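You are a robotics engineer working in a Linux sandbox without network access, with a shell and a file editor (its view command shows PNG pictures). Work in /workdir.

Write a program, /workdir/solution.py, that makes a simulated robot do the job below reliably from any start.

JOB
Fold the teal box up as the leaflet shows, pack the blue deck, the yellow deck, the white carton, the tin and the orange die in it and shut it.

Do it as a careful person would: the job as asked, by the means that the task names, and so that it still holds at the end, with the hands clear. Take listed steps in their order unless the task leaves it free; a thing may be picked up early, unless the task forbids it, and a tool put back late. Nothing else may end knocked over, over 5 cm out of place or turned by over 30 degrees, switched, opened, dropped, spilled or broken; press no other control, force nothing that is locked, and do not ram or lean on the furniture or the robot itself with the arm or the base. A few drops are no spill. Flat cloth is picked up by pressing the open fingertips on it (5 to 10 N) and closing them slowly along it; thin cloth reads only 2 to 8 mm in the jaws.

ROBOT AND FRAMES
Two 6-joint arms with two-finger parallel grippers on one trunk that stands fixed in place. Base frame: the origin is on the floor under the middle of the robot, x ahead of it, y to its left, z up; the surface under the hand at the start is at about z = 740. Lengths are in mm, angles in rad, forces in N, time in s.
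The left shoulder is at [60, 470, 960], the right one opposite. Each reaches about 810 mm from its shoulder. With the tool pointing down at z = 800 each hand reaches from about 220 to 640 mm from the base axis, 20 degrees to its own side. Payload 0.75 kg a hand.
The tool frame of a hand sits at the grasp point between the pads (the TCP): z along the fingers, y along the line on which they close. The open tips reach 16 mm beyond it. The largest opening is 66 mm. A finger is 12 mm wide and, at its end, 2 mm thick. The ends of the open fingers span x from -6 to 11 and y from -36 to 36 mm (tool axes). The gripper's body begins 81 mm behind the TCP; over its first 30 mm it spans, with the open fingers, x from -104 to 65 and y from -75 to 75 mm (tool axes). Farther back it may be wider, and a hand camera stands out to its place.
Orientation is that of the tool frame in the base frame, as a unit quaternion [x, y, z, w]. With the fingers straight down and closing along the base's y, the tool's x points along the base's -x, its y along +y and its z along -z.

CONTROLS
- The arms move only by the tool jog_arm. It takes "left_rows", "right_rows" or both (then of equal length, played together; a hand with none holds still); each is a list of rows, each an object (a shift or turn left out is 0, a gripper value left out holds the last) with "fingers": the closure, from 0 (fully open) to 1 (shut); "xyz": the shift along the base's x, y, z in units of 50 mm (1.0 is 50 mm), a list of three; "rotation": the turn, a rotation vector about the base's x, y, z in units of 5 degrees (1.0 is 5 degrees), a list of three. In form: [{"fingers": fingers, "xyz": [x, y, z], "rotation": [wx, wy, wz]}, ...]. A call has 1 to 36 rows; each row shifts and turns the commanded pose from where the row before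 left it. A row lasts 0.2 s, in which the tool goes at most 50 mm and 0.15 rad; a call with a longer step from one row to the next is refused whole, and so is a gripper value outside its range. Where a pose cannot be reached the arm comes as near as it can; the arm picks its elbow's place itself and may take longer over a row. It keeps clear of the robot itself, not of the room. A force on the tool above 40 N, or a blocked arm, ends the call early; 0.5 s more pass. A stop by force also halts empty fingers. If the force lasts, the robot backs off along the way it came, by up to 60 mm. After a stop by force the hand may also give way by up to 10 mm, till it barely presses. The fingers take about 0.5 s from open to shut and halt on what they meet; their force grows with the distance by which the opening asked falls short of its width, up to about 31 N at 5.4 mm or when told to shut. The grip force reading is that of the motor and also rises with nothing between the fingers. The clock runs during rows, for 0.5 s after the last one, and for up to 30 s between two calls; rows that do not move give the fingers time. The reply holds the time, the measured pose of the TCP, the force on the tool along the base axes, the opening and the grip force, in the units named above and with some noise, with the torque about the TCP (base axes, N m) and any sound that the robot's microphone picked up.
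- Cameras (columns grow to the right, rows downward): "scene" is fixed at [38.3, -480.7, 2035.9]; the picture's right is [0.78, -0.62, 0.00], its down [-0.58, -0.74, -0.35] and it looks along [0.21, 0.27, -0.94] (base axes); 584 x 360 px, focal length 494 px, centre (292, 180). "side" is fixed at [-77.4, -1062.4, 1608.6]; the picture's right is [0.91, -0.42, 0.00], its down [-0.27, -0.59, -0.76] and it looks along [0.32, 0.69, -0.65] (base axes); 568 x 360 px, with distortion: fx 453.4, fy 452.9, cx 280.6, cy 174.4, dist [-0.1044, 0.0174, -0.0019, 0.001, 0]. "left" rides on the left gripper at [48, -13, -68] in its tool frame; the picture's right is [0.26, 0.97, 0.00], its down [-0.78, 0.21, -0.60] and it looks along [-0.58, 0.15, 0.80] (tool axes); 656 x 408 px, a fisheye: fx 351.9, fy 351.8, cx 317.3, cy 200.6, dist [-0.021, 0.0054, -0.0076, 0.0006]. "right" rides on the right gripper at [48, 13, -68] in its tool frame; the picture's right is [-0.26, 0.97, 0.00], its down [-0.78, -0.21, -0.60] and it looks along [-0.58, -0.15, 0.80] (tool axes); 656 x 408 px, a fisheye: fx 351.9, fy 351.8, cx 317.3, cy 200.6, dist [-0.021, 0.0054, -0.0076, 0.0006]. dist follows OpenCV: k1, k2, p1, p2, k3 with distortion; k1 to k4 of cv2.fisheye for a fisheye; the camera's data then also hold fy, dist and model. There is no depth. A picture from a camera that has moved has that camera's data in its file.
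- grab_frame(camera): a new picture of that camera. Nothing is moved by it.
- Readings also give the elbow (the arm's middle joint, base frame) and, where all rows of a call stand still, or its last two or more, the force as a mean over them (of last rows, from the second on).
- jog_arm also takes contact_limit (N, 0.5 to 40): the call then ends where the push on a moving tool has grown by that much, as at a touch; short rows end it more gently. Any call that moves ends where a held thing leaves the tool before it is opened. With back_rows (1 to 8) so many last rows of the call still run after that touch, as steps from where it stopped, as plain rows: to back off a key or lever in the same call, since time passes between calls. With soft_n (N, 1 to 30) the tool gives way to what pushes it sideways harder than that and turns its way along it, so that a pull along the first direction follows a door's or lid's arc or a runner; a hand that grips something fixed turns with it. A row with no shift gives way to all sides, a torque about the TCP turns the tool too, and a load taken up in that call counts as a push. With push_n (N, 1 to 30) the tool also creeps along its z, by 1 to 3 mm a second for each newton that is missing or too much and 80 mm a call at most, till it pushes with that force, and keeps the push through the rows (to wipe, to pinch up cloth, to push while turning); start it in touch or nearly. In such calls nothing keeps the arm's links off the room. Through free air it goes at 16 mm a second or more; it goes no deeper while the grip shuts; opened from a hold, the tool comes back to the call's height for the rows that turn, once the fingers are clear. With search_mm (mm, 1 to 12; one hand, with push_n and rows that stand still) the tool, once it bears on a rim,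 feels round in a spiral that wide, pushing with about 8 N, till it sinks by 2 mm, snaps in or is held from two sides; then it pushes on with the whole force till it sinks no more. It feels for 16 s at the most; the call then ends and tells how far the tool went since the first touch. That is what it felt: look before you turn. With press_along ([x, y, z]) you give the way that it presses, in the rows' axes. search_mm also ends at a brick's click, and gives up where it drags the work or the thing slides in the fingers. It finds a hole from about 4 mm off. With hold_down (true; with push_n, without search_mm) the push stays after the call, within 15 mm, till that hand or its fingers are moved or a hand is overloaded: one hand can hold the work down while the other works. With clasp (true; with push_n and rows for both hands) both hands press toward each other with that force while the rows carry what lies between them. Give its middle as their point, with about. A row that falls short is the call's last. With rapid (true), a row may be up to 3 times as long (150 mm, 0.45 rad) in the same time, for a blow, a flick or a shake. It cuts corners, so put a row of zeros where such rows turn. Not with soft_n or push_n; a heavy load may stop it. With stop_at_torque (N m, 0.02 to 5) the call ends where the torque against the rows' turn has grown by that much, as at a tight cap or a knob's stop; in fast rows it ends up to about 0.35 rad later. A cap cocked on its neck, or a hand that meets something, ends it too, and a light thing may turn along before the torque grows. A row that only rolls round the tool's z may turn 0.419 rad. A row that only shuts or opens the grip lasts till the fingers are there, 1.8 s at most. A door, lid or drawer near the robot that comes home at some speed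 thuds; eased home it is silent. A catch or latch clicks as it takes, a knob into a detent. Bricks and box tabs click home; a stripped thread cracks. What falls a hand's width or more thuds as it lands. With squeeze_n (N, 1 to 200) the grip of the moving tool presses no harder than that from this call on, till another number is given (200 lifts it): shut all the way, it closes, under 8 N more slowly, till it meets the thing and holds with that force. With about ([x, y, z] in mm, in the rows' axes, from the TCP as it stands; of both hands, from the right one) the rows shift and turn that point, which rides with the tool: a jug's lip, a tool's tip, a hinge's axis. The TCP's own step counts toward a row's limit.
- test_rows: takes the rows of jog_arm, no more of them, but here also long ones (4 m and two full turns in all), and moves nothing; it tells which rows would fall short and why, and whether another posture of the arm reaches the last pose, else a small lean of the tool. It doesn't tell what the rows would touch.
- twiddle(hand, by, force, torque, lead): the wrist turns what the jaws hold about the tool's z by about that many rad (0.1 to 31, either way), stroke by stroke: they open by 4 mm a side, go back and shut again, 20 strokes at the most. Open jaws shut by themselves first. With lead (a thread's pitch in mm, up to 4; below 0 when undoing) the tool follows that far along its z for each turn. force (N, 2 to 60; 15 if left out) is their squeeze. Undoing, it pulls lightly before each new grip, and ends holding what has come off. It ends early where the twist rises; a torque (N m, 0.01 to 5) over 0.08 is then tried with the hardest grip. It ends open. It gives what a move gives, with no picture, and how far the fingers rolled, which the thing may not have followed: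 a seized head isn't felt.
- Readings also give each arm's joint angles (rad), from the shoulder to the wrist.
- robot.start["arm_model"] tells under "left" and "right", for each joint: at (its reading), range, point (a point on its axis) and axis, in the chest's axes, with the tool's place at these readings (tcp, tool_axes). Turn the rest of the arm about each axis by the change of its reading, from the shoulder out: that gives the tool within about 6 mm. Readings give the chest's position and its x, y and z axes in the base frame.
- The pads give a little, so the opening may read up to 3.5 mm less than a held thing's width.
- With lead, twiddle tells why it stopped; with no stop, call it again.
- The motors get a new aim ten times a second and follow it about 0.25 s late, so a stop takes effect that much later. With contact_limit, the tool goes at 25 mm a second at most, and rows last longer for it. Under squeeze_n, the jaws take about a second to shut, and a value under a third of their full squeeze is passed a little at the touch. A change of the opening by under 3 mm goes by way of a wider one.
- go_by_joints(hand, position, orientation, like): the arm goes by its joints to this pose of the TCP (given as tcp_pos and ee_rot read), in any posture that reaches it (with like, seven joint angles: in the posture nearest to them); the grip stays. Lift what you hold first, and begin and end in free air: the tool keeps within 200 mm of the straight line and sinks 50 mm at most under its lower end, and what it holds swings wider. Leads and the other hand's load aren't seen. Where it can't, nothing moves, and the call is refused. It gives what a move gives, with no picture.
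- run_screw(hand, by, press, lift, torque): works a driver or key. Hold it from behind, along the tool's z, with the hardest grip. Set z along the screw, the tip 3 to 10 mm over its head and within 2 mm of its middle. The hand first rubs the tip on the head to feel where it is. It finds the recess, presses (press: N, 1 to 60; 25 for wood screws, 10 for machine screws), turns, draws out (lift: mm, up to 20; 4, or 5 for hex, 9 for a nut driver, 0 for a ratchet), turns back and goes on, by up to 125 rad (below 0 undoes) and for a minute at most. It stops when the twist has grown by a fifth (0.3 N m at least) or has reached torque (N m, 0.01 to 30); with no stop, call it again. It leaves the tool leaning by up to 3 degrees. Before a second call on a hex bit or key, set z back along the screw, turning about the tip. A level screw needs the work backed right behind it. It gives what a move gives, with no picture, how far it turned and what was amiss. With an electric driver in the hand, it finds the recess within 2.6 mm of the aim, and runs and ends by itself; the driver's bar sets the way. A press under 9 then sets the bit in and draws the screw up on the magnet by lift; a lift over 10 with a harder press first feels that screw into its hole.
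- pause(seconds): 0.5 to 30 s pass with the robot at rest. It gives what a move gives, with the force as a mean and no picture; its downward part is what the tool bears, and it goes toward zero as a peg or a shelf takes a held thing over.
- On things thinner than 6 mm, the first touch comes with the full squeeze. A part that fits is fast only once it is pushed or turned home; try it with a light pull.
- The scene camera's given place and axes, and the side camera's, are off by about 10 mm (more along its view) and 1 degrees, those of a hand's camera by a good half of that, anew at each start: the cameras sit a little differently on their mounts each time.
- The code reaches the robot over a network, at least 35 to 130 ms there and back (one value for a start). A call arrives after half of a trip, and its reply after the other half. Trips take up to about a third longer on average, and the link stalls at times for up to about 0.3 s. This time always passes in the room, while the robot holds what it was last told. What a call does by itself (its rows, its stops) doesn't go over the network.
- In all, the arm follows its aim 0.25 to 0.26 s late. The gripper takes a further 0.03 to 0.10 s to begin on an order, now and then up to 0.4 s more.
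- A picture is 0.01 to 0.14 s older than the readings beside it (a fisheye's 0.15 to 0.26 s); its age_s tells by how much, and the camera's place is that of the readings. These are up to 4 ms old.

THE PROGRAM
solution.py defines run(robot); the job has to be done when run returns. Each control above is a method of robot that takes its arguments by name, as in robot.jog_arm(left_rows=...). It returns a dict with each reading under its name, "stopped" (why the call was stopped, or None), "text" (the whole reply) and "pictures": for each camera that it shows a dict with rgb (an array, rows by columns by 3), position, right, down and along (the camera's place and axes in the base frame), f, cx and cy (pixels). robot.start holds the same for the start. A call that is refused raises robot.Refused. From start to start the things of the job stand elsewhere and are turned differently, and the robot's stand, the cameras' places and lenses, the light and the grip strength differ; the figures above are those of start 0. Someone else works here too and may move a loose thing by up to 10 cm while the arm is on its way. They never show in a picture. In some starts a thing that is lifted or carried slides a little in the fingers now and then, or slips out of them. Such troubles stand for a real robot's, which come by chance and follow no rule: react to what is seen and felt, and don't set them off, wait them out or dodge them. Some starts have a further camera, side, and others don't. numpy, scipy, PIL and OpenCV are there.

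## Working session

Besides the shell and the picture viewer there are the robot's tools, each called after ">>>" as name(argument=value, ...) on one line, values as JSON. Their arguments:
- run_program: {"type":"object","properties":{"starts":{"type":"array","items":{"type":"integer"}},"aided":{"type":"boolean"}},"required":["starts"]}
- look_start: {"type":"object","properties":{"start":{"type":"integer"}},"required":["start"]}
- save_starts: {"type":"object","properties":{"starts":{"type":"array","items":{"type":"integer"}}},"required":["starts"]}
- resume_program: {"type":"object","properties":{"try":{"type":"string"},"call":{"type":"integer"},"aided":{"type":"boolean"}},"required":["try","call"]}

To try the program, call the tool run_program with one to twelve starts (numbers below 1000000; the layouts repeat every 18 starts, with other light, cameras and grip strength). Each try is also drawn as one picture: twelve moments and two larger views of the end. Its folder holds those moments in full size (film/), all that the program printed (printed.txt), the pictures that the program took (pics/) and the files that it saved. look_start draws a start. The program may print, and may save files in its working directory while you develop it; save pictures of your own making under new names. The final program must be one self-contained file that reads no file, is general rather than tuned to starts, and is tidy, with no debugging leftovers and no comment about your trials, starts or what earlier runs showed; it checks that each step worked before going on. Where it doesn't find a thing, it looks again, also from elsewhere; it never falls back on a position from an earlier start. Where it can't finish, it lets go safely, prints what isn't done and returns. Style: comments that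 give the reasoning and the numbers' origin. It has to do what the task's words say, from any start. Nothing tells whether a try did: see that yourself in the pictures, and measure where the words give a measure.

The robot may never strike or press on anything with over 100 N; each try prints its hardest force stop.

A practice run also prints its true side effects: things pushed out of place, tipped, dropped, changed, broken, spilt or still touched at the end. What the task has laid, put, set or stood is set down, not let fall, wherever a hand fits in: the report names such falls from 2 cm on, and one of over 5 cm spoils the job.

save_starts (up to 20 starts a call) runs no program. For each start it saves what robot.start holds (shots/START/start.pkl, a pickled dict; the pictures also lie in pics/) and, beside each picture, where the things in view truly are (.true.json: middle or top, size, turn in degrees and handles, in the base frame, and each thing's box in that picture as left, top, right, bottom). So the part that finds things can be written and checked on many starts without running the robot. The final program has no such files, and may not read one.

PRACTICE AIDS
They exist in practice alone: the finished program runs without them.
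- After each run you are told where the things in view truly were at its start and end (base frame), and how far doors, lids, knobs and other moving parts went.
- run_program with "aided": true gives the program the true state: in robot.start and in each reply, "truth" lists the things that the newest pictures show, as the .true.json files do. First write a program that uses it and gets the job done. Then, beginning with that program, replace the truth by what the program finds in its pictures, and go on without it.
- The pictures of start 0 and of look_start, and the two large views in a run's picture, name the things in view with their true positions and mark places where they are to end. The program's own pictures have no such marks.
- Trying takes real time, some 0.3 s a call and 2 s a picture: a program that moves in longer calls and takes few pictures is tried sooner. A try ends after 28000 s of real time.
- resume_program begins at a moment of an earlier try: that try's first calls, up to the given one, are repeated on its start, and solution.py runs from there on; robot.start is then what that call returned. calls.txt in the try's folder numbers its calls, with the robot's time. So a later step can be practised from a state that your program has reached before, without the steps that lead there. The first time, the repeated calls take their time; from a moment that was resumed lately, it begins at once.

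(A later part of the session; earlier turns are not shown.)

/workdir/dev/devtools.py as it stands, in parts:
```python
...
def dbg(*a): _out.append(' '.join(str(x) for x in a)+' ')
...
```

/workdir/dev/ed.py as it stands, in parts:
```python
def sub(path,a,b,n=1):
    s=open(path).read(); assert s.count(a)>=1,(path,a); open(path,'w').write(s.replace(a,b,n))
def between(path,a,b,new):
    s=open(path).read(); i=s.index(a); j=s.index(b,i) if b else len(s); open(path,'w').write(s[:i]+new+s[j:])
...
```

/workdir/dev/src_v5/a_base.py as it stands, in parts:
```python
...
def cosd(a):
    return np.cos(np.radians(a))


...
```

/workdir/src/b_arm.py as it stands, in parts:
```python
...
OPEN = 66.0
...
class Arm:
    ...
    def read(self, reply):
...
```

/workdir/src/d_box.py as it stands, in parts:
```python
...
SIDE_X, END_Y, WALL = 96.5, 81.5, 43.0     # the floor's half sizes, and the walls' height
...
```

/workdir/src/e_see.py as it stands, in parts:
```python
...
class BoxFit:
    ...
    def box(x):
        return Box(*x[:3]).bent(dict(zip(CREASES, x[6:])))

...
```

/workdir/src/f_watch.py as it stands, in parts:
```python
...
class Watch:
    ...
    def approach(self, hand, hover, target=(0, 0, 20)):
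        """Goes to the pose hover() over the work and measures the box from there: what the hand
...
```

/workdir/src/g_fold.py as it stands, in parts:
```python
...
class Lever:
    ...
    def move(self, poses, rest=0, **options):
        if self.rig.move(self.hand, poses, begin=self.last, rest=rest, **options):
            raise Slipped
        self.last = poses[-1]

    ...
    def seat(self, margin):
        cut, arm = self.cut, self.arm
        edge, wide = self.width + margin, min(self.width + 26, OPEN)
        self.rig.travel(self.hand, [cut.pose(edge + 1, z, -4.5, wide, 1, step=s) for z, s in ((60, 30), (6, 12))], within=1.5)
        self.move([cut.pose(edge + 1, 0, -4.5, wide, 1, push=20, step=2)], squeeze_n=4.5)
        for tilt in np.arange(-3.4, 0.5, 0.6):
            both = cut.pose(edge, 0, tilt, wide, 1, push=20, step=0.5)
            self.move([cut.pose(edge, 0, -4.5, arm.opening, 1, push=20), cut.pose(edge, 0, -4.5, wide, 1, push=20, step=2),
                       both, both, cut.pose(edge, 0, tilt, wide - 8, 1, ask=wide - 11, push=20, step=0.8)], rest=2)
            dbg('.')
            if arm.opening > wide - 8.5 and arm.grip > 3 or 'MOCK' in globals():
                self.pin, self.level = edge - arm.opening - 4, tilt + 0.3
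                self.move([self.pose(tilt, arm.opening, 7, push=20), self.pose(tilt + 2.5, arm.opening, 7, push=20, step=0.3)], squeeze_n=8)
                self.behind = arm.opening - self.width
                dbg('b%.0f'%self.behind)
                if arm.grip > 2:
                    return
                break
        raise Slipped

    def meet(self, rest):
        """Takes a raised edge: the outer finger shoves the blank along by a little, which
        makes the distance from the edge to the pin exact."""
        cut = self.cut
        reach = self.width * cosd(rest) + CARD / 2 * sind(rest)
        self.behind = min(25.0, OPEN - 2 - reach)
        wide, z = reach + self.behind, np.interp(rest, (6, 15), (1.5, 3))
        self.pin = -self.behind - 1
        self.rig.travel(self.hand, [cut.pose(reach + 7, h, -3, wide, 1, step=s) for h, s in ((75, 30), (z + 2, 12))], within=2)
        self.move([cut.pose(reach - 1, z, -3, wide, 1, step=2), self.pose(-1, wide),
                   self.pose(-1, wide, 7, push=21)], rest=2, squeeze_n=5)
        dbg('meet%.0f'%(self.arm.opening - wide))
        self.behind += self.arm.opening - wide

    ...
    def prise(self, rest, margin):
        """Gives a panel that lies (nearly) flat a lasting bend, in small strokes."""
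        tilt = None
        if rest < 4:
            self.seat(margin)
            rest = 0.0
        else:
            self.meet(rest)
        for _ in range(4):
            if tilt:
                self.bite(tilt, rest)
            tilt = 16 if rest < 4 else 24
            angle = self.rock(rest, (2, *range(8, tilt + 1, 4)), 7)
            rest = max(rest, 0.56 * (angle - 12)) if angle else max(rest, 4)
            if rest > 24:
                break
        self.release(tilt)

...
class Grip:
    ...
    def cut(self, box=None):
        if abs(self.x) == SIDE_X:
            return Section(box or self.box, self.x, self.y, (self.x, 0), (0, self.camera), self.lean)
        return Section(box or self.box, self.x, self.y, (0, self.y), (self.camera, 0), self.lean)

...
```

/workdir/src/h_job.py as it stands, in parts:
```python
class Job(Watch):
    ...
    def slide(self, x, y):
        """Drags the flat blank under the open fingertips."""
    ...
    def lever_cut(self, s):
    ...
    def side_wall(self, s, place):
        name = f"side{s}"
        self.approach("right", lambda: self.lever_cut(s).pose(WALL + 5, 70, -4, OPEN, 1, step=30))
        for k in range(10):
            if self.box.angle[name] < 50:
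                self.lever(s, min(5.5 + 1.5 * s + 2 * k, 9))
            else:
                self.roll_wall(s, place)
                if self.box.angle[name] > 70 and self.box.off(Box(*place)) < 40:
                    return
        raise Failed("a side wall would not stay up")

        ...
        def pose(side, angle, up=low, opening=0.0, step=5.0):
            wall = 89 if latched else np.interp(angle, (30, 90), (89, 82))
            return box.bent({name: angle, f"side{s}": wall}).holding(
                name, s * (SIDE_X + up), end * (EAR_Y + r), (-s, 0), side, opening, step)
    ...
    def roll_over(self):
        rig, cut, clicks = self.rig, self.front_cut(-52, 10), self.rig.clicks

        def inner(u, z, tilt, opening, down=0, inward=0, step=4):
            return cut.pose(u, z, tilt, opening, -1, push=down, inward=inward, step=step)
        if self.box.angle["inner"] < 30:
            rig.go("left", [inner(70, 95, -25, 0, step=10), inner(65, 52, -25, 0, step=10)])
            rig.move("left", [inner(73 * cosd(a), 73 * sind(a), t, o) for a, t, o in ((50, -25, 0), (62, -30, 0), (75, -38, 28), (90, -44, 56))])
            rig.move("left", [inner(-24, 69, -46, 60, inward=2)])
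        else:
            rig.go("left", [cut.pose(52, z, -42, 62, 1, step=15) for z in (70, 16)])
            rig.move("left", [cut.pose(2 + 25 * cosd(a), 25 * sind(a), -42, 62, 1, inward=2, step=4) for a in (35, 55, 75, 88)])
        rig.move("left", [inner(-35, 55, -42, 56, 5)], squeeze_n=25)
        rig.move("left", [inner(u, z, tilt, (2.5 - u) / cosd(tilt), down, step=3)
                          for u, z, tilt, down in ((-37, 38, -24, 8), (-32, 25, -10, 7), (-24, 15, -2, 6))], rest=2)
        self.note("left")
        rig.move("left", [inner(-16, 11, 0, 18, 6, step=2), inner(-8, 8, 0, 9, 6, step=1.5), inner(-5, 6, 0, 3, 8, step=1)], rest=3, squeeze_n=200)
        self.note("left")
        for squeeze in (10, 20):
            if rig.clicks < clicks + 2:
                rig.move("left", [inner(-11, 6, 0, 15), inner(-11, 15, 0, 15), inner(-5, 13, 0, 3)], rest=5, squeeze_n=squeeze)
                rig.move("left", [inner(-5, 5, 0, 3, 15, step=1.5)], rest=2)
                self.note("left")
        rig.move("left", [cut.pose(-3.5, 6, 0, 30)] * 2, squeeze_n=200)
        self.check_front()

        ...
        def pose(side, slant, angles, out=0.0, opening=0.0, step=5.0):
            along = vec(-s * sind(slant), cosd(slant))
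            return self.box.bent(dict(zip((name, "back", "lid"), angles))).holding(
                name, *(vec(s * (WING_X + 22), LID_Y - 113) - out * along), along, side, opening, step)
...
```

```bash
cd /workdir; cat src/b_arm.py src/c_rig.py src/d_box.py dev/devtools.py; cat dev/tab.py
```

```text
# ---------------------------------------------------------------- arms

TIP = vec(4.0, 0.0, 16.0)     # middle of the fingers' end edges in the tool frame
TIP_HALF = 5.3                # half the length of such an edge
OPEN = 66.0
# Per joint: the lag that friction leaves behind the command (rad), the droop for each
# metre of the wrist's lever (rad), and the stiffness (N m per rad).
PLAY = vec(5.5, 11.3, 9.0, 3.5, 3.0, 7.0) * 1e-3
DROOP = vec(0.0, -0.045, -0.05, 0.0, 0.0, 0.0)
STIFF = vec(200.0, 270.0, 270.0, 100.0, 100.0, 50.0)


class Pose:
    """Where the fingertips are to go: place, axes, opening, push (N) and mm a row."""

    def __init__(self, p, R, opening=None, push=(0, 0, 0), step=30.0):
        self.p, self.R, self.opening = np.array(p, float), R, opening
        self.push, self.step = np.array(push, float), step

    def clears_stand(self):
        """Whether the gripper's body and the wrist keep off the robot's own stand."""
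        corners = [(x, y * s, -97) for x, y in ((-104, 20), (-40, 75), (10, 75), (65, 25)) for s in (-1, 1)]
        body, wrist = self.p + np.array(corners) @ self.R.T, self.p - 216 * self.R[:, 2]
        return np.all((body[:, 0] > 186) | (body[:, 2] > 885)) and (wrist[0] > 198 or wrist[2] > 960)


class Arm:
    """One arm. Poses are those of the fingertips, and true ones as far as pictures tell."""

    def __init__(self, name, start):
        model = start["arm_model"][name]
        self.name = name
        self.joints = [i for i, (low, high) in enumerate(model["range"]) if high > low]
        chest = np.array(start["chest position"], float)
        self.zero = np.array(model["at"])[self.joints]
        self.limits = np.array(model["range"])[self.joints]
        self.points = np.array(model["point"])[self.joints] + chest
        self.axes = np.array([unit(model["axis"][i]) for i in self.joints])
        self.R0 = Rotation.from_matrix(np.array(model["tool_axes"]).T).as_matrix()
        self.p0 = np.array(model["tcp"]) + chest + self.R0 @ TIP
        self.shoulder = self.points[1]
        self.offset = np.zeros(6)     # true joint angles less the read ones
        self.slack = np.zeros(6)      # where each joint's command stands within its play
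        self.push = np.zeros(3)
        self.opening_asked = OPEN
        self.camera_at = self.camera_axes = None
        self.read(start)
        self.order = self.q - self.droop(self.q)

    def chain(self, q):
        """Place and axes of the fingertips, and each joint's place and axis."""
        R, t = np.eye(3), np.zeros(3)
        axes, points = np.empty((6, 3)), np.empty((6, 3))
        for i in range(6):
            axes[i], points[i] = R @ self.axes[i], R @ self.points[i] + t
            R = R @ exp_rot(self.axes[i] * (q[i] - self.zero[i]))
            t = points[i] - R @ self.points[i]
        return R @ self.p0 + t, R @ self.R0, points, axes

    def fk(self, q):
        """Place and axes of the fingertips, and the Jacobian (mm and rad for each rad)."""
        p, R, points, axes = self.chain(q)
        return p, R, np.vstack([np.cross(axes, p - points).T, axes.T])

    def balls(self):
        """Centres and radii of balls that hold the arm."""
        p, R, points, _ = self.chain(self.true_q)
        hand = [((0, s * (self.opening / 2 + d / 4), -d), 9 + d / 3) for s in (1, -1) for d in (0, 10, 25, 45, 70)]
        hand += [((x, y, -112), 38) for x, y in ((-80, 0), (-40, 0), (0, 0), (45, 0), (0, 50), (0, -50))]
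        links = np.linspace([points[1], points[2], p - 216 * R[:, 2]], [points[2], p - 216 * R[:, 2], p - 130 * R[:, 2]], 9)
        return [(p + R @ c, r) for c, r in hand] + [(c, 65) for c in links.reshape(-1, 3)]

    def ik(self, p, R, q):
        """Joint angles near q for a pose, or None where it is out of reach."""
        q = np.array(q, float)
        for _ in range(60):
            p1, R1, J = self.fk(q)
            e = np.r_[p - p1, 200 * log_rot(R @ R1.T)]
            if np.abs(e).max() < 0.01:
                return q
            J[3:] *= 200
            d = np.linalg.solve(J.T @ J + 9 * np.eye(6), J.T @ e)
            q += d * min(1.0, 0.4 / np.abs(d).max())
        return None

    def droop(self, q):
        p, R, J = self.fk(q)
        return DROOP * (J[2] - np.cross(J[3:].T, 216 * R[:, 2])[:, 2]) / 1000

    def read(self, reply):
        n = self.name
        self.read_R = Rotation.from_quat(reply[n + "_ee_rot"]).as_matrix()
        self.read_tcp = np.array(reply[n + "_tcp_pos"], float)
        q = np.array(reply[n + "_joint angles"])[self.joints]
        fine = self.ik(self.read_tcp + self.read_R @ TIP, self.read_R, q)
        self.q = q if fine is None else fine
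        self.opening = reply[n + "_opening"]
        self.force = np.array(reply[n + "_wrist_force"], float)
        self.grip = reply[n + "_grasp_force"]

    @property
    def step(self):
        """What the arm was last told."""
        return self.order, self.slack, self.opening_asked, self.push

    @step.setter
    def step(self, step):
        self.order, self.slack, self.opening_asked, self.push = step

    @property
    def true_q(self):
        return self.q + self.offset

    @property
    def p(self):
        return self.fk(self.true_q)[0]

    @property
    def R(self):
        return self.fk(self.true_q)[1]

    def give(self, q, push):
        """How far the command has to lie beyond q for the fingertips to push so."""
        return self.fk(q)[2][:3].T @ push / 1000 / STIFF

    def plan(self, poses, begin=None, q=None, margin=0.0):
        """Per row: the joints' command, their slack, the opening and the push."""
        if q is None:
            q = self.true_q if begin is None else self.ik(begin.p, begin.R, self.true_q)
        if q is None:
            raise Failed(f"the {self.name} arm can't reach {begin.p.round()}")
        p, R, _ = self.fk(q)
        slack, opening, push, steps = self.slack, self.opening_asked, self.push, []
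        for to in poses:
            w = log_rot(to.R @ R.T)
            wanted = opening if to.opening is None else to.opening
            # The TCP and the wrist sweep farther than the tips in a turn.
            n = int(np.ceil(max(np.linalg.norm(to.p - p) / to.step, 1,
                                np.linalg.norm(w) / min(0.11, 0.02 * to.step))))
            for s in np.arange(1, n + 1) / n:
                q1 = self.ik(p + s * (to.p - p), exp_rot(s * w) @ R, q)
                if q1 is None or not self.within(q1 - self.offset, margin):
                    raise Failed(f"the {self.name} arm can't reach {to.p.round()}")
                # A joint that reverses first has to cross its play.
                slack = np.clip(slack + 8 * (q1 - q), -PLAY, PLAY)
                q, f = q1, push + s * (to.push - push)
                order = q - self.offset - self.droop(q) + slack + self.give(q, f)
                steps.append((order, slack, opening + s * (wanted - opening), f))
            p, R, opening, push = to.p, to.R, wanted, to.push
        return steps

    def split(self, steps):
        """The same way with no row over the robot's limits of 50 mm and 0.15 rad."""
        short, before = [], self.order
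        for order, *others in steps:
            (p, R, _), (p1, R1, _) = self.fk(before), self.fk(order)
            n = int(max(np.linalg.norm(p1 - R1 @ TIP - p + R @ TIP) / 48, np.linalg.norm(log_rot(R1 @ R.T)) / 0.145)) + 1
            short += [(before + (order - before) * (k + 1) / n, *others) for k in range(n)]
            before = order
        return short

    def postures(self, pose):
        """The joint angles, with the elbow up and the wrist not flipped, that reach a pose."""
        d = pose.p - self.shoulder
        for roll in (-2.0, 0.0, 2.0):
            q = self.ik(pose.p, pose.R, np.r_[self.heading(d), 0.3, 1.4, 0.0, 1.4, roll])
            if q is not None and abs(q[3]) < 1.9:
                q[5] = wrap(q[5], 2 * np.pi)
                if self.within(q - self.offset):
                    return q
        return None

    def raised(self, q, z):
        """The posture with the tips brought up to z, or as far toward it as the arm allows."""
        p, R, _ = self.fk(q)
        for rise in np.linspace(0, z - p[2], 7)[1:] if z > p[2] else ():
            q1 = self.ik(p + rise * EZ, R, q)
            if q1 is None or not self.within(q1 - self.offset, 0.08):
                break
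            q = q1
        return q

    def heading(self, d):
        ahead = self.p0 - self.shoulder
        return self.zero[0] + self.axes[0, 2] * wrap(np.arctan2(d[1], d[0]) - np.arctan2(ahead[1], ahead[0]), 2 * np.pi)

    def reaches(self, poses, margin=0.02):
        """Whether the arm can get to the first pose and go on from there through the others."""
        q = self.postures(poses[0])
        try:
            return (q is not None and all(p.clears_stand() for p in poses)
                    and bool(self.plan([Pose(p.p, p.R, step=60) for p in poses], q=q, margin=margin)))
        except Failed:
            return False

    def within(self, q, margin=0.0):
        """Whether the elbow and the wrist are well bent, and no joint is at its end."""
        return q[2] > 0.4 + 2 * margin and q[4] > 0.17 + margin and np.all(
            (q > self.limits[:, 0] + 0.04 + margin) & (q < self.limits[:, 1] - 0.04 - margin))

    def rows(self, steps):
        p, R, _ = self.fk(self.order)
        rows = []
        for order, _, opening, _ in steps:
            p1, R1, _ = self.fk(order)
            rows.append({"xyz": (((p1 - R1 @ TIP) - (p - R @ TIP)) / 50).tolist(),
                         "rotation": (np.degrees(log_rot(R1 @ R.T)) / 5).tolist(),
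                         "fingers": float(np.clip(1 - opening / OPEN, 0, 1))})
            p, R = p1, R1
        return rows

    def settle(self, gain=0.8):
        """In free air the joints tell where the command must stand. Rows are steps from there."""
        self.order = self.order + gain * (self.q - self.droop(self.true_q) + self.slack + self.give(self.true_q, self.push) - self.order)


class Rig:
    """The robot: both arms and the cameras."""

    def __init__(self, robot):
        self.robot = robot
        self.arms = {h: Arm(h, robot.start) for h in HANDS}
        self.scene_shift = np.zeros(6)
        self.clicks = 0
        for h, arm in self.arms.items():
            view = View(h, robot.start["pictures"][h])
            arm.camera_at = arm.read_R.T @ (view.pos - arm.read_tcp) - TIP
            arm.camera_axes = view.R @ arm.read_R
            calibrate_mount(arm, view)

    def call(self, name, **args):
        reply = getattr(self.robot, name)(**args)
        if "left_tcp_pos" in reply:
            for arm in self.arms.values():
                arm.read(reply)
        self.clicks += reply["text"].partition("heard:")[2].partition("\n")[0].count("click")
        return reply

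    def play(self, plans, loaded=False, **options):
        """Runs planned rows (hand -> steps). Returns why the robot stopped, if it did. Card that
        leaves the fingers ends a call too; the rows then go on, unless the hand is loaded."""
        while True:
            plans = {h: self.arms[h].split(steps) for h, steps in plans.items()}
            count = max(len(steps) for steps in plans.values())
            plans = {h: steps + steps[-1:] * (count - len(steps)) for h, steps in plans.items()}
            rows = {h + "_rows": self.arms[h].rows(steps[:36]) for h, steps in plans.items()}
            reply = self.call("jog_arm", **rows, **options)
            why = reply["stopped"] or ("fell short" if "short" in reply["text"] else None)
            for h, steps in plans.items():
                self.arms[h].step = steps[:36][-1]
            if why:
                self.after_stop([h for h in HANDS if h not in plans])
            done = 36
            if why and "held thing" in why and not loaded:
                done = max(min(int(re.search(r"row (\d+)", why + " row 1").group(1)), count - 1), 1)
            elif why:
                return why
            if done >= count:
                return None
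            plans = {h: steps[done:] for h, steps in plans.items()}

    def after_stop(self, idle):
        """A stop makes the poses that the robot reads its commands, for both hands. A hand
        that was holding the work down has to take up its push again."""
        holds = {h: [self.arms[h].step] for h in idle if self.arms[h].push.any()}
        for arm in self.arms.values():
            arm.step = arm.q.copy(), np.zeros(6), arm.opening_asked, np.zeros(3)
        if holds:
            self.play(holds)

    def move(self, hand, poses, begin=None, rest=1, **options):
        steps = self.arms[hand].plan(poses, begin)
        return self.play({hand: steps + steps[-1:] * rest}, **options)

    def go(self, hand, poses, within=None):
        """A move through free air, corrected till the fingertips are so near their aim."""
        arm = self.arms[hand]
        self.move(hand, poses)
        arm.settle()
        end = poses[-1]
        for _ in range(4 if within else 0):
            if np.linalg.norm(arm.p - end.p) < within:
                break
            # The joints' friction acts alike only when the hand comes in the same way again.
            self.move(hand, [Pose(end.p + 12 * unit(poses[-2].p - end.p), end.R, step=12), end])
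            arm.settle(1.0)

    def travel(self, hand, poses, clear=75.0, within=None):
        """Goes to the first pose by way of the joints, with the tips so far over the table, and
        then on through the others."""
        arm, first = self.arms[hand], poses[0]
        a, b = arm.true_q, arm.postures(first)
        if b is None:
            raise Failed(f"the {hand} arm can't reach {first.p.round()}")
        count = int(np.abs(b - a).max() / 0.3) + 1
        way = []
        for s in np.arange(count + 1) / count:
            p, R, _ = arm.fk(arm.raised(a + s * (b - a), TABLE + clear))
            way.append(Pose(p, R, first.opening if s else None, step=45))
        self.go(hand, way + poses, within)

    def look(self, name):
        view = View(name, self.call("grab_frame", camera=name)["pictures"][name])
        if name in HANDS:
            arm = self.arms[name]
            view.tips, view.tool, view.opening = arm.p, arm.R, arm.opening
            view.pos, view.R = arm.p + arm.R @ arm.camera_at, arm.camera_axes @ arm.R.T
        else:
            view.move(self.scene_shift)
        view.balls = [ball for hand, arm in self.arms.items() if hand != name for ball in arm.balls()]
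        return view


def finger_edges(opening, side):
    """Outline of a finger's end as its camera sees it (from the tips, tool axes): a point on
    the outer edge, the two corners of the end, a point on the inner edge."""
    y = opening / 2
    return np.array([[8.0, y + 8.5, -13.0], [5.3, y, 0], [-5.2, y, 0], [-8.4, y, -15.0]]) * [1, side, 1]


def calibrate_mount(arm, view):
    """The camera sits some mm off on its mount: its place follows from the fingertips."""
    light = np.minimum(view.rgb.max(2), 110).astype(float)
    starts, ends, signs = [], [], []
    for side in (-1, 1):
        edge = finger_edges(arm.opening, side)
        for a, b in zip(edge[:-1], edge[1:]):
            for s in np.linspace(0.15, 0.85, 10):
                starts.append(a + s * (b - a))
                ends.append(starts[-1] + unit(b - a))
                signs.append(-side)

    def seen(at):
        a, b = (view.pixels((np.array(p) - at) @ arm.camera_axes.T) for p in (starts, ends))
        d = (b - a) / np.linalg.norm(b - a, axis=1)[:, None]
        return a, np.column_stack([d[:, 1], -d[:, 0]]) * np.array(signs)[:, None]

    blurred = cv2.GaussianBlur(light, (0, 0), 2)
    best, top = None, -np.inf
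    for shift in np.mgrid[-12:12.1:1, -12:12.1:1, -9:9.1:3].reshape(3, -1).T:
        uv, n = seen(arm.camera_at + shift)
        score = np.nansum(np.minimum(sample(blurred, uv + 3 * n) - sample(blurred, uv - 3 * n), 40))
        if score > top:
            best, top = arm.camera_at + shift, score
    for reach in (7, 4, 3):
        uv, n = seen(best)
        steps = np.arange(-reach, reach + 0.1, 0.5)
        profile = np.nan_to_num(sample(light, uv[:, None] + n[:, None] * steps[:, None]))
        at, height, _ = peak(gaussian_filter1d(profile, 2, axis=1, order=1), steps)
        ok, found = height > 2, uv + n * at[:, None]
        fit = least_squares(lambda x: ((seen(x)[0] - found) * n).sum(1)[ok], best, loss="cauchy")
        best = fit.x
    arm.camera_at = best


# ---------------------------------------------------------------- the box

CARD = 2.5                    # the card's thickness
MID = TABLE + CARD / 2
SIDE_X, END_Y, WALL = 96.5, 81.5, 43.0     # the floor's half sizes, and the walls' height
EAR_Y, TOP_Y, INNER_Y, LID_Y, FLAP_Y, WING_X = 78.3, 124.5, 131.5, -124.6, -277.6, 92.0


def _mirrored(half):
    return half + [(-x, y) for x, y in reversed(half)]


def _panels():
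    """name -> (parent, point on the crease, its axis, outline), as the blank lies flat. The
    box's x runs across it, its y toward the wall that rolls over. A positive angle folds up."""
    panels = {
        "floor": (None, None, None, _mirrored([(SIDE_X, END_Y), (SIDE_X, -END_Y)])),
        "front": ("floor", (0, END_Y), EX, _mirrored([(97.5, TOP_Y), (97.5, END_Y)])),
        "top": ("front", (0, TOP_Y), EX, _mirrored([(93.7, INNER_Y), (93.7, TOP_Y)])),
        "inner": ("top", (0, INNER_Y), EX, _mirrored([(90.4, 171), (93.7, INNER_Y)])),
        "back": ("floor", (0, -END_Y), -EX, _mirrored([(97.5, -END_Y), (97.5, LID_Y)])),
        "lid": ("back", (0, LID_Y), -EX, _mirrored([(WING_X, LID_Y), (WING_X, FLAP_Y)])),
        "flap": ("lid", (0, FLAP_Y), -EX, _mirrored([(87.8, FLAP_Y), (76.2, -311.7)])),
    }
    for s in (1, -1):
        def flip(outline):
            return [(s * x, y) for x, y in outline][::s]
        panels[f"side{s}"] = ("floor", (s * SIDE_X, 0), -s * EY, flip(
            [(SIDE_X, EAR_Y), (139.5, EAR_Y), (139.5, -EAR_Y), (SIDE_X, -EAR_Y)]))
        panels[f"front ear{s}"] = (f"side{s}", (0, EAR_Y), EX, flip(
            [(99.3, 132.8), (126.8, 132.8), (137.4, 113.6), (137.4, EAR_Y), (99.3, EAR_Y)]))
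        panels[f"back ear{s}"] = (f"side{s}", (0, -EAR_Y), -EX, flip(
            [(99.3, -EAR_Y), (137.8, -EAR_Y), (137.8, -106.3), (128.2, -125.3), (99.3, -125.3)]))
        panels[f"wing{s}"] = ("lid", (s * WING_X, 0), -s * EY, flip(
            [(WING_X, -129), (105, -134), (118, -148.5), (128.1, -168), (128.1, -256.5), (WING_X, -269.6)]))
    return panels


PANELS = _panels()


class Box:
    """The box's place on the table and the angles of its creases (degrees)."""

    def __init__(self, x, y, yaw):
        self.x, self.y, self.yaw = x, y, yaw
        self.angle = {name: 0.0 for name in PANELS}

    @property
    def place(self):
        return vec(self.x, self.y, self.yaw)

    @property
    def R(self):
        return turn(EZ, self.yaw)

    def at(self, x, y, z=0.0):
        """World place of a point given in the box's axes, z from the table."""
        return self.R @ vec(x, y, z) + [self.x, self.y, TABLE]

    def local(self, p):
        return (np.asarray(p) - [self.x, self.y, TABLE]) @ self.R

    def frames(self):
        """Each panel's turn and shift from the flat blank into the world."""
        out = {}
        for name, (parent, point, axis, _) in PANELS.items():
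            if parent is None:
                out[name] = (self.R, vec(self.x, self.y, MID))
            else:
                R, t = out[parent]
                R1, c = R @ turn(axis, self.angle[name]), vec(*point, 0)
                out[name] = (R1, t + R @ c - R1 @ c)
        return out

    def bent(self, angles):
        other = Box(self.x, self.y, self.yaw)
        other.angle = {**self.angle, **angles}
        return other

    def moved(self, x, y, yaw):
        return Box(x, y, yaw).bent(self.angle)

    def toward(self, other, share):
        return self.moved(*(self.place + share * (other.place - self.place)))

    def off(self, other):
        """How far the walls lie from those of another box, at the most."""
        return np.hypot(self.x - other.x, self.y - other.y) + 2.2 * abs(wrap(self.yaw - other.yaw))

    def holding(self, name, x, y, along, side, opening=0.0, step=5.0):
        """Fingers that lie along a panel, their tips at (x, y) of the flat blank."""
        R, t = self.frames()[name]
        return Pose(R @ vec(x, y, 0) + t, tool(R @ vec(*along, 0), side * R[:, 2]), opening, step=step)


import pickle, os, time
np.set_printoptions(suppress=True, linewidth=200, precision=1)
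TN={'front wall':'front','wall top':'top','inner wall':'inner','back wall':'back','lid':'lid','lid flap':'flap','left side':'side1','right side':'side-1','left front ear':'front ear1','right front ear':'front ear-1','left back ear':'back ear1','right back ear':'back ear-1','left lid wing':'wing1','right lid wing':'wing-1'}
SH={'front':'F','top':'T','inner':'I','back':'B','lid':'L','flap':'P','side1':'s+','side-1':'s-','front ear1':'fe+','front ear-1':'fe-','back ear1':'be+','back ear-1':'be-','wing1':'w+','wing-1':'w-'}
_I=lambda v:','.join('%d'%round(x) for x in v)
_out=[]
def dbg(*a): _out.append(' '.join(str(x) for x in a)+' ')
def say(*a): _out.append(' '.join(str(x) for x in a)+'\n')
def _flush(): open('trace.txt','w').write(''.join(_out))
class Spy:
    """counts calls, keeps the truth"""
    def __init__(s,robot,n=0):
        s._r=robot; s.n=n; s.start=robot.start; s.truth={}; s.Refused=robot.Refused; s.log=[]; s.views=[]; s.fresh=set(); s.take(robot.start); s.t=0; s.said={}
    def take(s,r):
        if 'truth' in r and r.get('pictures'):
            s.fresh=set()
            for t in r['truth']: s.truth[t['name']]=t; s.fresh.add(t['name'])
    def __getattr__(s,name):
        def f(**k):
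            s.n+=1; r=getattr(s._r,name)(**k); s.take(r); s.t=r.get('time',s.t)
            extra=[l for l in r['text'].split('\n') if not l.startswith(('left_','right_','chest','time','taken','stops so','left joints','right joints','truth'))]
            extra=[l[:120] for l in extra if l and not l.startswith(('stopped','stops so'))]
            if extra or r['stopped']: say('  !!',s.n,re.sub(r'stopped in |the | hand|; the commanded.*','',r['stopped'] or '')[:70],*extra)
            s.log.append((s.n,name,k,{a:b for a,b in r.items() if a!='pictures'}))
            return r
        return f
def true_angles(spy):
    return {TN[n[9:]]:t["now"] for n,t in spy.truth.items() if n[9:] in TN and n in spy.fresh}
def save(job,name):
    r=job.rig.robot; keep=job.sight,getattr(job,'fit',None); job.rig.robot=job.sight=job.fit=None
    cols=[t.colour for t in job.things]
    for t in job.things: t.colour=None
    pickle.dump((r.n,r.truth,job),open(f'ck_{name}.pkl','wb')); job.rig.robot=r; job.sight,job.fit=keep
    for t,c in zip(job.things,cols): t.colour=c
    say('==',name,r.n,'t=%d'%r.t); _flush()
def resume(robot,path):
    n,truth,job=pickle.load(open('/workdir/runs/'+path,'rb'))
    spy=job.rig.robot=Spy(robot,n); spy.truth={**truth,**spy.truth}
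    old=job.things; job.things=things()
    for t,u in zip(job.things,old): t.foot,t.yaw=u.foot,u.yaw
    for a in job.rig.arms.values(): a.read(robot.start)
    return job
import sys,types
_m=types.ModuleType('sol'); sys.modules['sol']=_m
for _n,_c in list(globals().items()):
    if isinstance(_c,type) and _c.__module__==__name__: _c.__module__='sol'; setattr(_m,_n,_c)
_look=Rig.look
def _look2(rig,name):
    v=_look(rig,name); spy=rig.robot; d={k:x for k,x in v.__dict__.items() if k!='rgb'}
    spy.views.append(dict(n=spy.n,view=pickle.loads(pickle.dumps(d)),truth={n:spy.truth[n] for n in spy.fresh})); return v
Rig.look=_look2
_solve=BoxFit.solve
def _solve2(fit,hints=()):
    _solve(fit,hints)
    if _spy: _spy[0].views[-1].update(guess=fit.guess,spread=fit.spread,hints=hints,x=fit.x)
    return fit
BoxFit.solve=_solve2; _spy=[]
def _line(job,h):
    spy=job.rig.robot; a=job.rig.arms[h]
    return f'[{spy.n}{h[0]} '+_I(job.box.local(a.p))+' o%.0f'%a.opening
def _truth_words(job):
    spy=job.rig.robot; A={k:v for k,v in true_angles(spy).items() if abs(v-spy.said.get(k,0))>=3}; spy.said.update(A); t=spy.truth.get('teal box')
    return [*((_I([*t['centre'][:2],wrap(t['yaw']-180)]),*(['t%d'%t['tilt']] if t['tilt']>1 else [])) if 'teal box' in spy.fresh else ()),*['%s=%d'%(SH[k],round(v)) for k,v in A.items()]]
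NOTES=True
def _note(job,h):
    if 'MOCK' in globals(): return
    if NOTES and job.rig.robot.truth: job.rig.look(h)
    say(_line(job,h),'F'+_I(job.rig.arms[h].force@job.box.R),'|',*(_truth_words(job) if NOTES else ()),']')
_see=Watch.see
def _see2(job,h,*a,**k):
    before=job.box; ok=_see(job,h,*a,**k); spy=job.rig.robot; f=job.fit; b=f.box(f.x)
    if 'teal box' in spy.fresh:
        t=spy.truth['teal box']; e=b.place-[*t['centre'][:2],wrap(t['yaw']-180)]
        w=['e'+_I(e),*['%s%+d'%(SH[c],round(b.angle[c]-v)) for c,v in true_angles(spy).items() if abs(b.angle[c]-v)>5],'|',*_truth_words(job)]
    else: w=[_I(b.place),*['%s=%d'%(SH[c],round(v)) for c,v in b.angle.items() if abs(v-spy.said.get(c,0))>=4]]; spy.said.update({c:v for c,v in b.angle.items() if abs(v-spy.said.get(c,0))>=4})
    say(_line(job,h),'SEE' if ok else 'BLIND','%.2f/%d'%(f.share,f.found),'dz%.0f'%f.x[3],*w,']'); return ok
_locate=Watch.locate
def _locate2(job,thing,reach):
    ok=_locate(job,thing,reach); spy=job.rig.robot; t=spy.truth.get(thing.name) if thing.name in spy.fresh else None
    dbg('<%s %.2f'%(thing.name.split()[0][:4],job.share),_I([*job.box.local(thing.foot)[:2],wrap(thing.yaw-job.box.yaw,thing.period)]) if reach!=170 else '',*(['e'+_I([*(thing.foot[:2]-t['centre'][:2]),0 if thing.round else wrap(thing.yaw-t['yaw'],thing.period)])+(' tilt%d'%t['tilt'] if t['tilt']>2 else '')] if t else []),'>'); return ok
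Watch.locate=_locate2
Watch.see=_see2; Watch.note=_note
def begin(robot):
    spy=Spy(robot); _spy[:]=[spy]; return Job(Rig(spy))
def steps(job,*names):
    r=job.rig.robot; _spy[:]=[r]
    try:
        for n in names:
            if callable(n): n(job); continue
            getattr(job,n)(); save(job,n)
    except Failed as e:
        if 'MOCK' in globals(): raise
        say('FAILED',e); print('FAILED',n,e)
    finally:
        _flush(); pickle.dump((r.log,r.views),open('log.pkl','wb'))
import sys,glob,pickle,runpy,numpy as np
G=runpy.run_path('/workdir/solution.py'); globals().update(G['run'].__globals__)
for pat in sys.argv[1:]:
  for run in sorted(glob.glob('/workdir/runs/'+pat)):
    log,views=pickle.load(open(run+'/log.pkl','rb')); out=[]; last=None
    for v in views:
        t=v['truth']; k=['teal box '+n for n in ('front wall','wall top','inner wall')]
        if not all(n in t for n in k): continue
        F,T,I=(t[n]['now'] for n in k)
        if F+T+I<245: continue
        r=[r for n,name,_,r in log if n<v['n'] and name!='grab_frame'][-1]; ck=sum(r['text'].count('click') for n,_,_,r in log if n<v['n'])
        u=43*cosd(F)+7*cosd(F+T)+43.8*cosd(F+T+I); z=1.25+43*sind(F)+7*sind(F+T)+43.8*sind(F+T+I)
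        s='%d:F%.1f T%.1f I%.1f u%.1f z%.1f o%.1f g%.0f%s'%(v['n'],F,T,I,u,z,r['left_opening'],r['left_grasp_force'],'*' if ck else '')
        out.append(s)
        if ck and len([o for o in out if '*' in o])>2: break
    if out: print(run[-11:],*out,sep='\n   ')
```

```bash
cd /workdir; ls runs | awk -F_ '{print $1}' | uniq -c | tail -30 | tr '\n' ' '; timeout 300 python3 dev/tab.py '065_*' '064_*' '063_*' | head -80
```

```text
      1 036       1 037       1 038       1 039       4 040       1 041       1 042       1 043       1 044       1 045       1 046       1 047       1 048       1 049       1 050       1 051       1 053       1 054       1 055       1 056       1 057       1 058       1 059       1 060       1 061       1 062       1 063      12 064       4 065      10 066 /065_start0
   167:F90.0 T69.8 I110.3 u-6.5 z2.9 o8.7 g16
/065_start2
   208:F90.0 T70.8 I109.4 u-6.5 z2.8 o8.5 g18
   210:F89.7 T69.9 I108.1 u-8.1 z2.9 o65.9 g0
/065_start7
   190:F89.6 T81.2 I99.3 u-6.5 z1.6 o8.4 g20*
   192:F89.4 T80.9 I98.0 u-7.7 z1.6 o65.9 g0*
   197:F90.0 T80.9 I98.0 u-7.8 z1.6 o0.1 g26*Traceback (most recent call last):
  File "/workdir/dev/tab.py", line 7, in <module>
    t=v['truth']; k=['teal box '+n for n in ('front wall','wall top','inner wall')]
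      ~^^^^^^^^^
TypeError: tuple indices must be integers or slices, not str
```

```bash
cd /workdir; cat dev/ed.py; cat > /tmp/e1.py <<'EOF'
exec(open('/workdir/dev/ed.py').read())
between(J,"""        rig.move("left", [inner(u, z, tilt, (2.5 - u) / cosd(tilt), down, step=3)""","""        rig.move("left", [cut.pose(-3.5, 6, 0, 30)] * 2, squeeze_n=200)""",
"""        rig.move("left", [inner(u, z, tilt, (2.5 - u) / cosd(tilt), down, step=3)
                          for u, z, tilt, down in ((-37, 38, -24, 8), (-32, 25, -10, 7), (-27, 14, -2, 7), (-26, 3, 0, 10))], rest=2)
        rig.move("left", [inner(-26, 3, 0, 28, 3), inner(-17, 4, 0, 18, 1, step=2), inner(-8, 8, 0, 9, step=1.5), inner(-5, 9, 0, 3, step=1)], rest=3, squeeze_n=200)
        self.note("left")
        for k, squeeze in enumerate((6, 9, 4.5, 13)):
            if rig.clicks < clicks + 2 and self.left.opening < 13:
                if k:
                    rig.move("left", [inner(-10, 4, 0, 13, step=1), inner(-10, 13, 0, 13, step=2), inner(-5, 13, 0, 3, step=1)], rest=3, squeeze_n=200)
                    self.note("left")
                rig.move("left", [inner(-5, 9, 0, 3)] * 3 + [inner(-5, 3, 0, 3, 10 + 1.5 * squeeze, step=0.5)], rest=3, squeeze_n=squeeze)
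                self.note("left")
""")
between(G,"""        self.move([cut.pose(edge + 1, 0, -4.5, wide, 1, push=20, step=2)], squeeze_n=4.5)""","""    def meet(self, rest):""",
"""        self.move([cut.pose(edge + 1, 0, -4.5, wide, 1, push=18, step=2)], squeeze_n=4.5)
        tilt = -3.4
        for _ in range(9):
            both = cut.pose(edge, 0, tilt, wide, 1, push=18, step=0.5)
            self.move([cut.pose(edge, 0, -4.5, arm.opening, 1, push=18), cut.pose(edge, 0, -4.5, wide, 1, push=18, step=2),
                       both, both, cut.pose(edge, 0, tilt, wide - 9, 1, ask=wide - 14, push=18, step=0.8)], rest=2)
            dbg('.%.0f' % (wide - arm.opening))
            if arm.opening < wide - 13 and 'MOCK' not in globals():
                tilt += 0.5
            elif arm.opening > wide - 9.5 or 'MOCK' in globals():
                self.pin, self.level = edge - arm.opening - 4, tilt + 0.3
                self.move([self.pose(tilt, arm.opening, 7, push=18), self.pose(tilt + 2.5, arm.opening, 7, push=20, step=0.3)], squeeze_n=8)
                self.behind = arm.opening - self.width
                dbg('b%.0f'%self.behind)
                if arm.grip > 2:
                    return
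                break
        raise Slipped

""")
sub(G,"""            rest = max(rest, 0.56 * (angle - 12)) if angle else max(rest, 4)
            if rest > 24:
                break
""","""            if angle is None and rest < 4:
                break
            rest = max(rest, 0.56 * (angle - 12)) if angle else rest
            if rest > 24:
                break
""")
sub(J,"""        for k in range(10):
            if self.box.angle[name] < 50:
""","""        for k in range(14):
            if self.box.angle[name] < 50:
                if self.box.x < 335:
                    self.slide(368, self.box.y)
                    self.approach("right", lambda: self.lever_cut(s).pose(WALL + 5, 70, -4, OPEN, 1, step=30))
""")
EOF
python3 /tmp/e1.py; grep -n "def between" -A8 dev/ed.py | head -20; sed -n '/def roll_over/,/def check_front/p' src/h_job.py
```

```text
def sub(path,a,b,n=1):
    s=open(path).read(); assert s.count(a)>=1,(path,a); open(path,'w').write(s.replace(a,b,n))
def between(path,a,b,new):
    s=open(path).read(); i=s.index(a); j=s.index(b,i) if b else len(s); open(path,'w').write(s[:i]+new+s[j:])
A,B,C,D,E,W,G,J=['/workdir/src/'+n+'.py' for n in 'a_base b_arm c_rig d_box e_see f_watch g_fold h_job'.split()]
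3:def between(path,a,b,new):
4-    s=open(path).read(); i=s.index(a); j=s.index(b,i) if b else len(s); open(path,'w').write(s[:i]+new+s[j:])
5-A,B,C,D,E,W,G,J=['/workdir/src/'+n+'.py' for n in 'a_base b_arm c_rig d_box e_see f_watch g_fold h_job'.split()]
    def roll_over(self):
        rig, cut, clicks = self.rig, self.front_cut(-52, 10), self.rig.clicks

        def inner(u, z, tilt, opening, down=0, inward=0, step=4):
            return cut.pose(u, z, tilt, opening, -1, push=down, inward=inward, step=step)
        if self.box.angle["inner"] < 30:
            rig.go("left", [inner(70, 95, -25, 0, step=10), inner(65, 52, -25, 0, step=10)])
            rig.move("left", [inner(73 * cosd(a), 73 * sind(a), t, o) for a, t, o in ((50, -25, 0), (62, -30, 0), (75, -38, 28), (90, -44, 56))])
            rig.move("left", [inner(-24, 69, -46, 60, inward=2)])
        else:
            rig.go("left", [cut.pose(52, z, -42, 62, 1, step=15) for z in (70, 16)])
            rig.move("left", [cut.pose(2 + 25 * cosd(a), 25 * sind(a), -42, 62, 1, inward=2, step=4) for a in (35, 55, 75, 88)])
        rig.move("left", [inner(-35, 55, -42, 56, 5)], squeeze_n=25)
        rig.move("left", [inner(u, z, tilt, (2.5 - u) / cosd(tilt), down, step=3)
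                          for u, z, tilt, down in ((-37, 38, -24, 8), (-32, 25, -10, 7), (-27, 14, -2, 7), (-26, 3, 0, 10))], rest=2)
        rig.move("left", [inner(-26, 3, 0, 28, 3), inner(-17, 4, 0, 18, 1, step=2), inner(-8, 8, 0, 9, step=1.5), inner(-5, 9, 0, 3, step=1)], rest=3, squeeze_n=200)
        self.note("left")
        for k, squeeze in enumerate((6, 9, 4.5, 13)):
            if rig.clicks < clicks + 2 and self.left.opening < 13:
                if k:
                    rig.move("left", [inner(-10, 4, 0, 13, step=1), inner(-10, 13, 0, 13, step=2), inner(-5, 13, 0, 3, step=1)], rest=3, squeeze_n=200)
                    self.note("left")
                rig.move("left", [inner(-5, 9, 0, 3)] * 3 + [inner(-5, 3, 0, 3, 10 + 1.5 * squeeze, step=0.5)], rest=3, squeeze_n=squeeze)
                self.note("left")
        rig.move("left", [cut.pose(-3.5, 6, 0, 30)] * 2, squeeze_n=200)
        self.check_front()

    def check_front(self):
```

```bash
cd /workdir; sed -n '/== back_ears/,$p' runs/066_start15/trace.txt | cut -c1-220; sed -n '1,/== side_walls/p' runs/066_start6/trace.txt | cut -c1-200 | head -40
```

```text
== back_ears 341 t=1000
g8.5 g8.5 [347r -29,-297,111 o66 SEE 0.94/910 dz-2 e-1,1,1 | 397,-107,-1 ]
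[355r -33,-10,184 o66 F-2,-4,1 | 400,-100,0 L=15 ]
[358r -58,-199,302 o66 SEE 0.90/1106 dz-1 e3,1,0 | 401,-100,0 B=42 ]
== raise_lid 358 t=1050
[368r 81,-118,157 o2 F5,2,0 | 401,-102,0 w+=128 P=-8 L=5 ]
[371r -15,-192,302 o66 SEE 0.87/674 dz-0 e4,1,0 B-6 | 401,-102,0 ]
  !! 374 row 9 (right): held thing left tool
  !! 376 row 4 (right): held thing left tool
[379r 71,-193,107 o15 F1,1,1 | 398,-105,-2 w+=143 P=1 L=0 ]
[382r 2,-191,311 o66 SEE 0.86/622 dz-2 e4,3,0 B-6 | 398,-105,-2 ]
  !! 386 row 11 (right): held thing left tool
  !! 387 row 1 (right): held thing left tool
[389r 69,-191,109 o14 F1,0,1 | 394,-107,-3 w+=150 ]
[392r -4,-192,312 o64 SEE 0.88/611 dz-1 e4,2,1 B-6 | 396,-106,-2 ]
[400r -79,-113,157 o2 F1,3,0 | 396,-106,-3 P=-11 L=4 w-=127 ]
[403r -89,-201,302 o65 SEE 0.81/1066 dz2 e3,3,0 B-6 | 398,-105,-1 ]
  !! 407 row 1 (right): held thing left tool
[409r -63,-189,104 o14 F-1,0,1 | 416,-94,5 P=1 L=1 w-=86 ]
[412r -102,-198,304 o66 SEE 0.83/1311 dz1 e4,1,1 B-6 | 407,-100,1 ]
  !! 416 row 14 (right): held thing left tool
[418r -62,-187,107 o15 F1,0,2 | 410,-101,1 t8 L=19 ]
[421r -80,-196,309 o66 SEE 0.68/846 dz2 e0,2,0 B+11 | 409,-101,1 t8 B=23 ]
  !! 427 row 5 (right): held thing left tool
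  !! 428 row 3 (right): held thing left tool
  !! 429 row 2 (right): held thing left tool
[431r -61,-195,100 o14 F1,0,1 | 416,-97,2 t11 w-=161 ]
[434r -86,-198,308 o64 BLIND 0.55/738 dz4 e-2,0,0 B+14 | 416,-97,2 t11 B=18 ]
[437r -137,-235,276 o64 BLIND 0.58/996 dz-2 e-1,7,-2 B+13 | 416,-97,1 t11 ]
[440r -110,-201,292 o64 BLIND 0.40/598 dz-0 e10,-3,-5 B+14 | 416,-97,1 t11 ]
[443r -112,-226,289 o64 BLIND 0.50/635 dz1 e2,3,-3 B+12 | 416,-97,1 t11 ]
[446r -178,-262,236 o64 BLIND 0.53/963 dz-1 e-2,2,-1 B+9 | 416,-97,1 t11 ]
FAILED the box can't be seen well
cal 9 1.4 scene 1.00 board [379.  199.1] 91 <blue 0.91  e10,3,0 > <yell 0.95  e9,1,-2 > <whit 0.93  e9,2,-2 > <tin 0.88  e9,3,0 > <oran 0.85  e8,2,-5 > edge 190 == calibrate 25 t=53
== make_room 25 t=53
[27r 106,-7,66 o66 SEE 1.00/668 dz-1 e5,-6,0 | 324,-101,1 ]
.   !! 35 row 16 (right): force on tool passed its limit at 40 N (readings are f
slipped [37r 119,-6,84 o66 SEE 0.97/550 dz-1 e6,-6,0 | 329,-101,1 ]
. . . . . b21 r25:-8/0 r41:-9/0 r42:-8/0 r42:-9/0 [59r 105,-11,73 o64 SEE 0.98/588 dz-1 e6,-6,-1 | 325,-103,1 ]
. . . . b22 r26:-6/0 r42:-7/0 r41:-8/0 r42:-8/0 [77r 109,-10,74 o65 SEE 1.00/578 dz-1 e6,-5,0 | 319,-106,0 ]
. . . . . b21 r25:-8/0 r41:-9/0 r41:-8/0 r41:-8/0 [99r 107,-12,71 o65 SEE 1.00/601 dz-1 e6,-5,0 | 316,-108,0 ]
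. . . . . b20 r24:-8/0 r41:-8/0 r41:-7/0 r40:-9/0 [121r 111,-11,76 o66 SEE 1.00/575 dz-1 e5,-5,0 | 311,-110,0 ]
. . . . b16 r24:-8/0 r39:-8/0 r39:-8/0 r40:-8/0 [142r 112,-12,72 o65 SEE 0.97/565 dz-0 e6,-6,1 | 308,-111,-1 ]
. . . b15 r24:-8/0 r39:-8/0 r40:-4/0 r40:-8/0 [159r 116,-9,74 o66 SEE 0.96/529 dz-1 e6,-5,0 | 306,-112,0 ]
. . . . . b22 r25:-7/0 r42:-8/0 r38:-2/5 r49:1/4 [181r 114,-9,75 o66 SEE 0.99/550 dz-1 e6,-5,0 | 292,-115,-2 s+=15 ]
meet1 r60:1/5 [187r 103,-11,73 o64 SEE 0.98/587 dz-1 e6,-4,0 | 291,-115,-1 ]
meet-2 r48:0/6 r82:-2/3   !! 193 row 19 (right): held thing left tool
[197r 130,-6,83 o66 SEE 0.99/451 dz0 e6,-6,0 | 265,-114,-1 s+=68 ]
FAILED a side wall would not stay up
```

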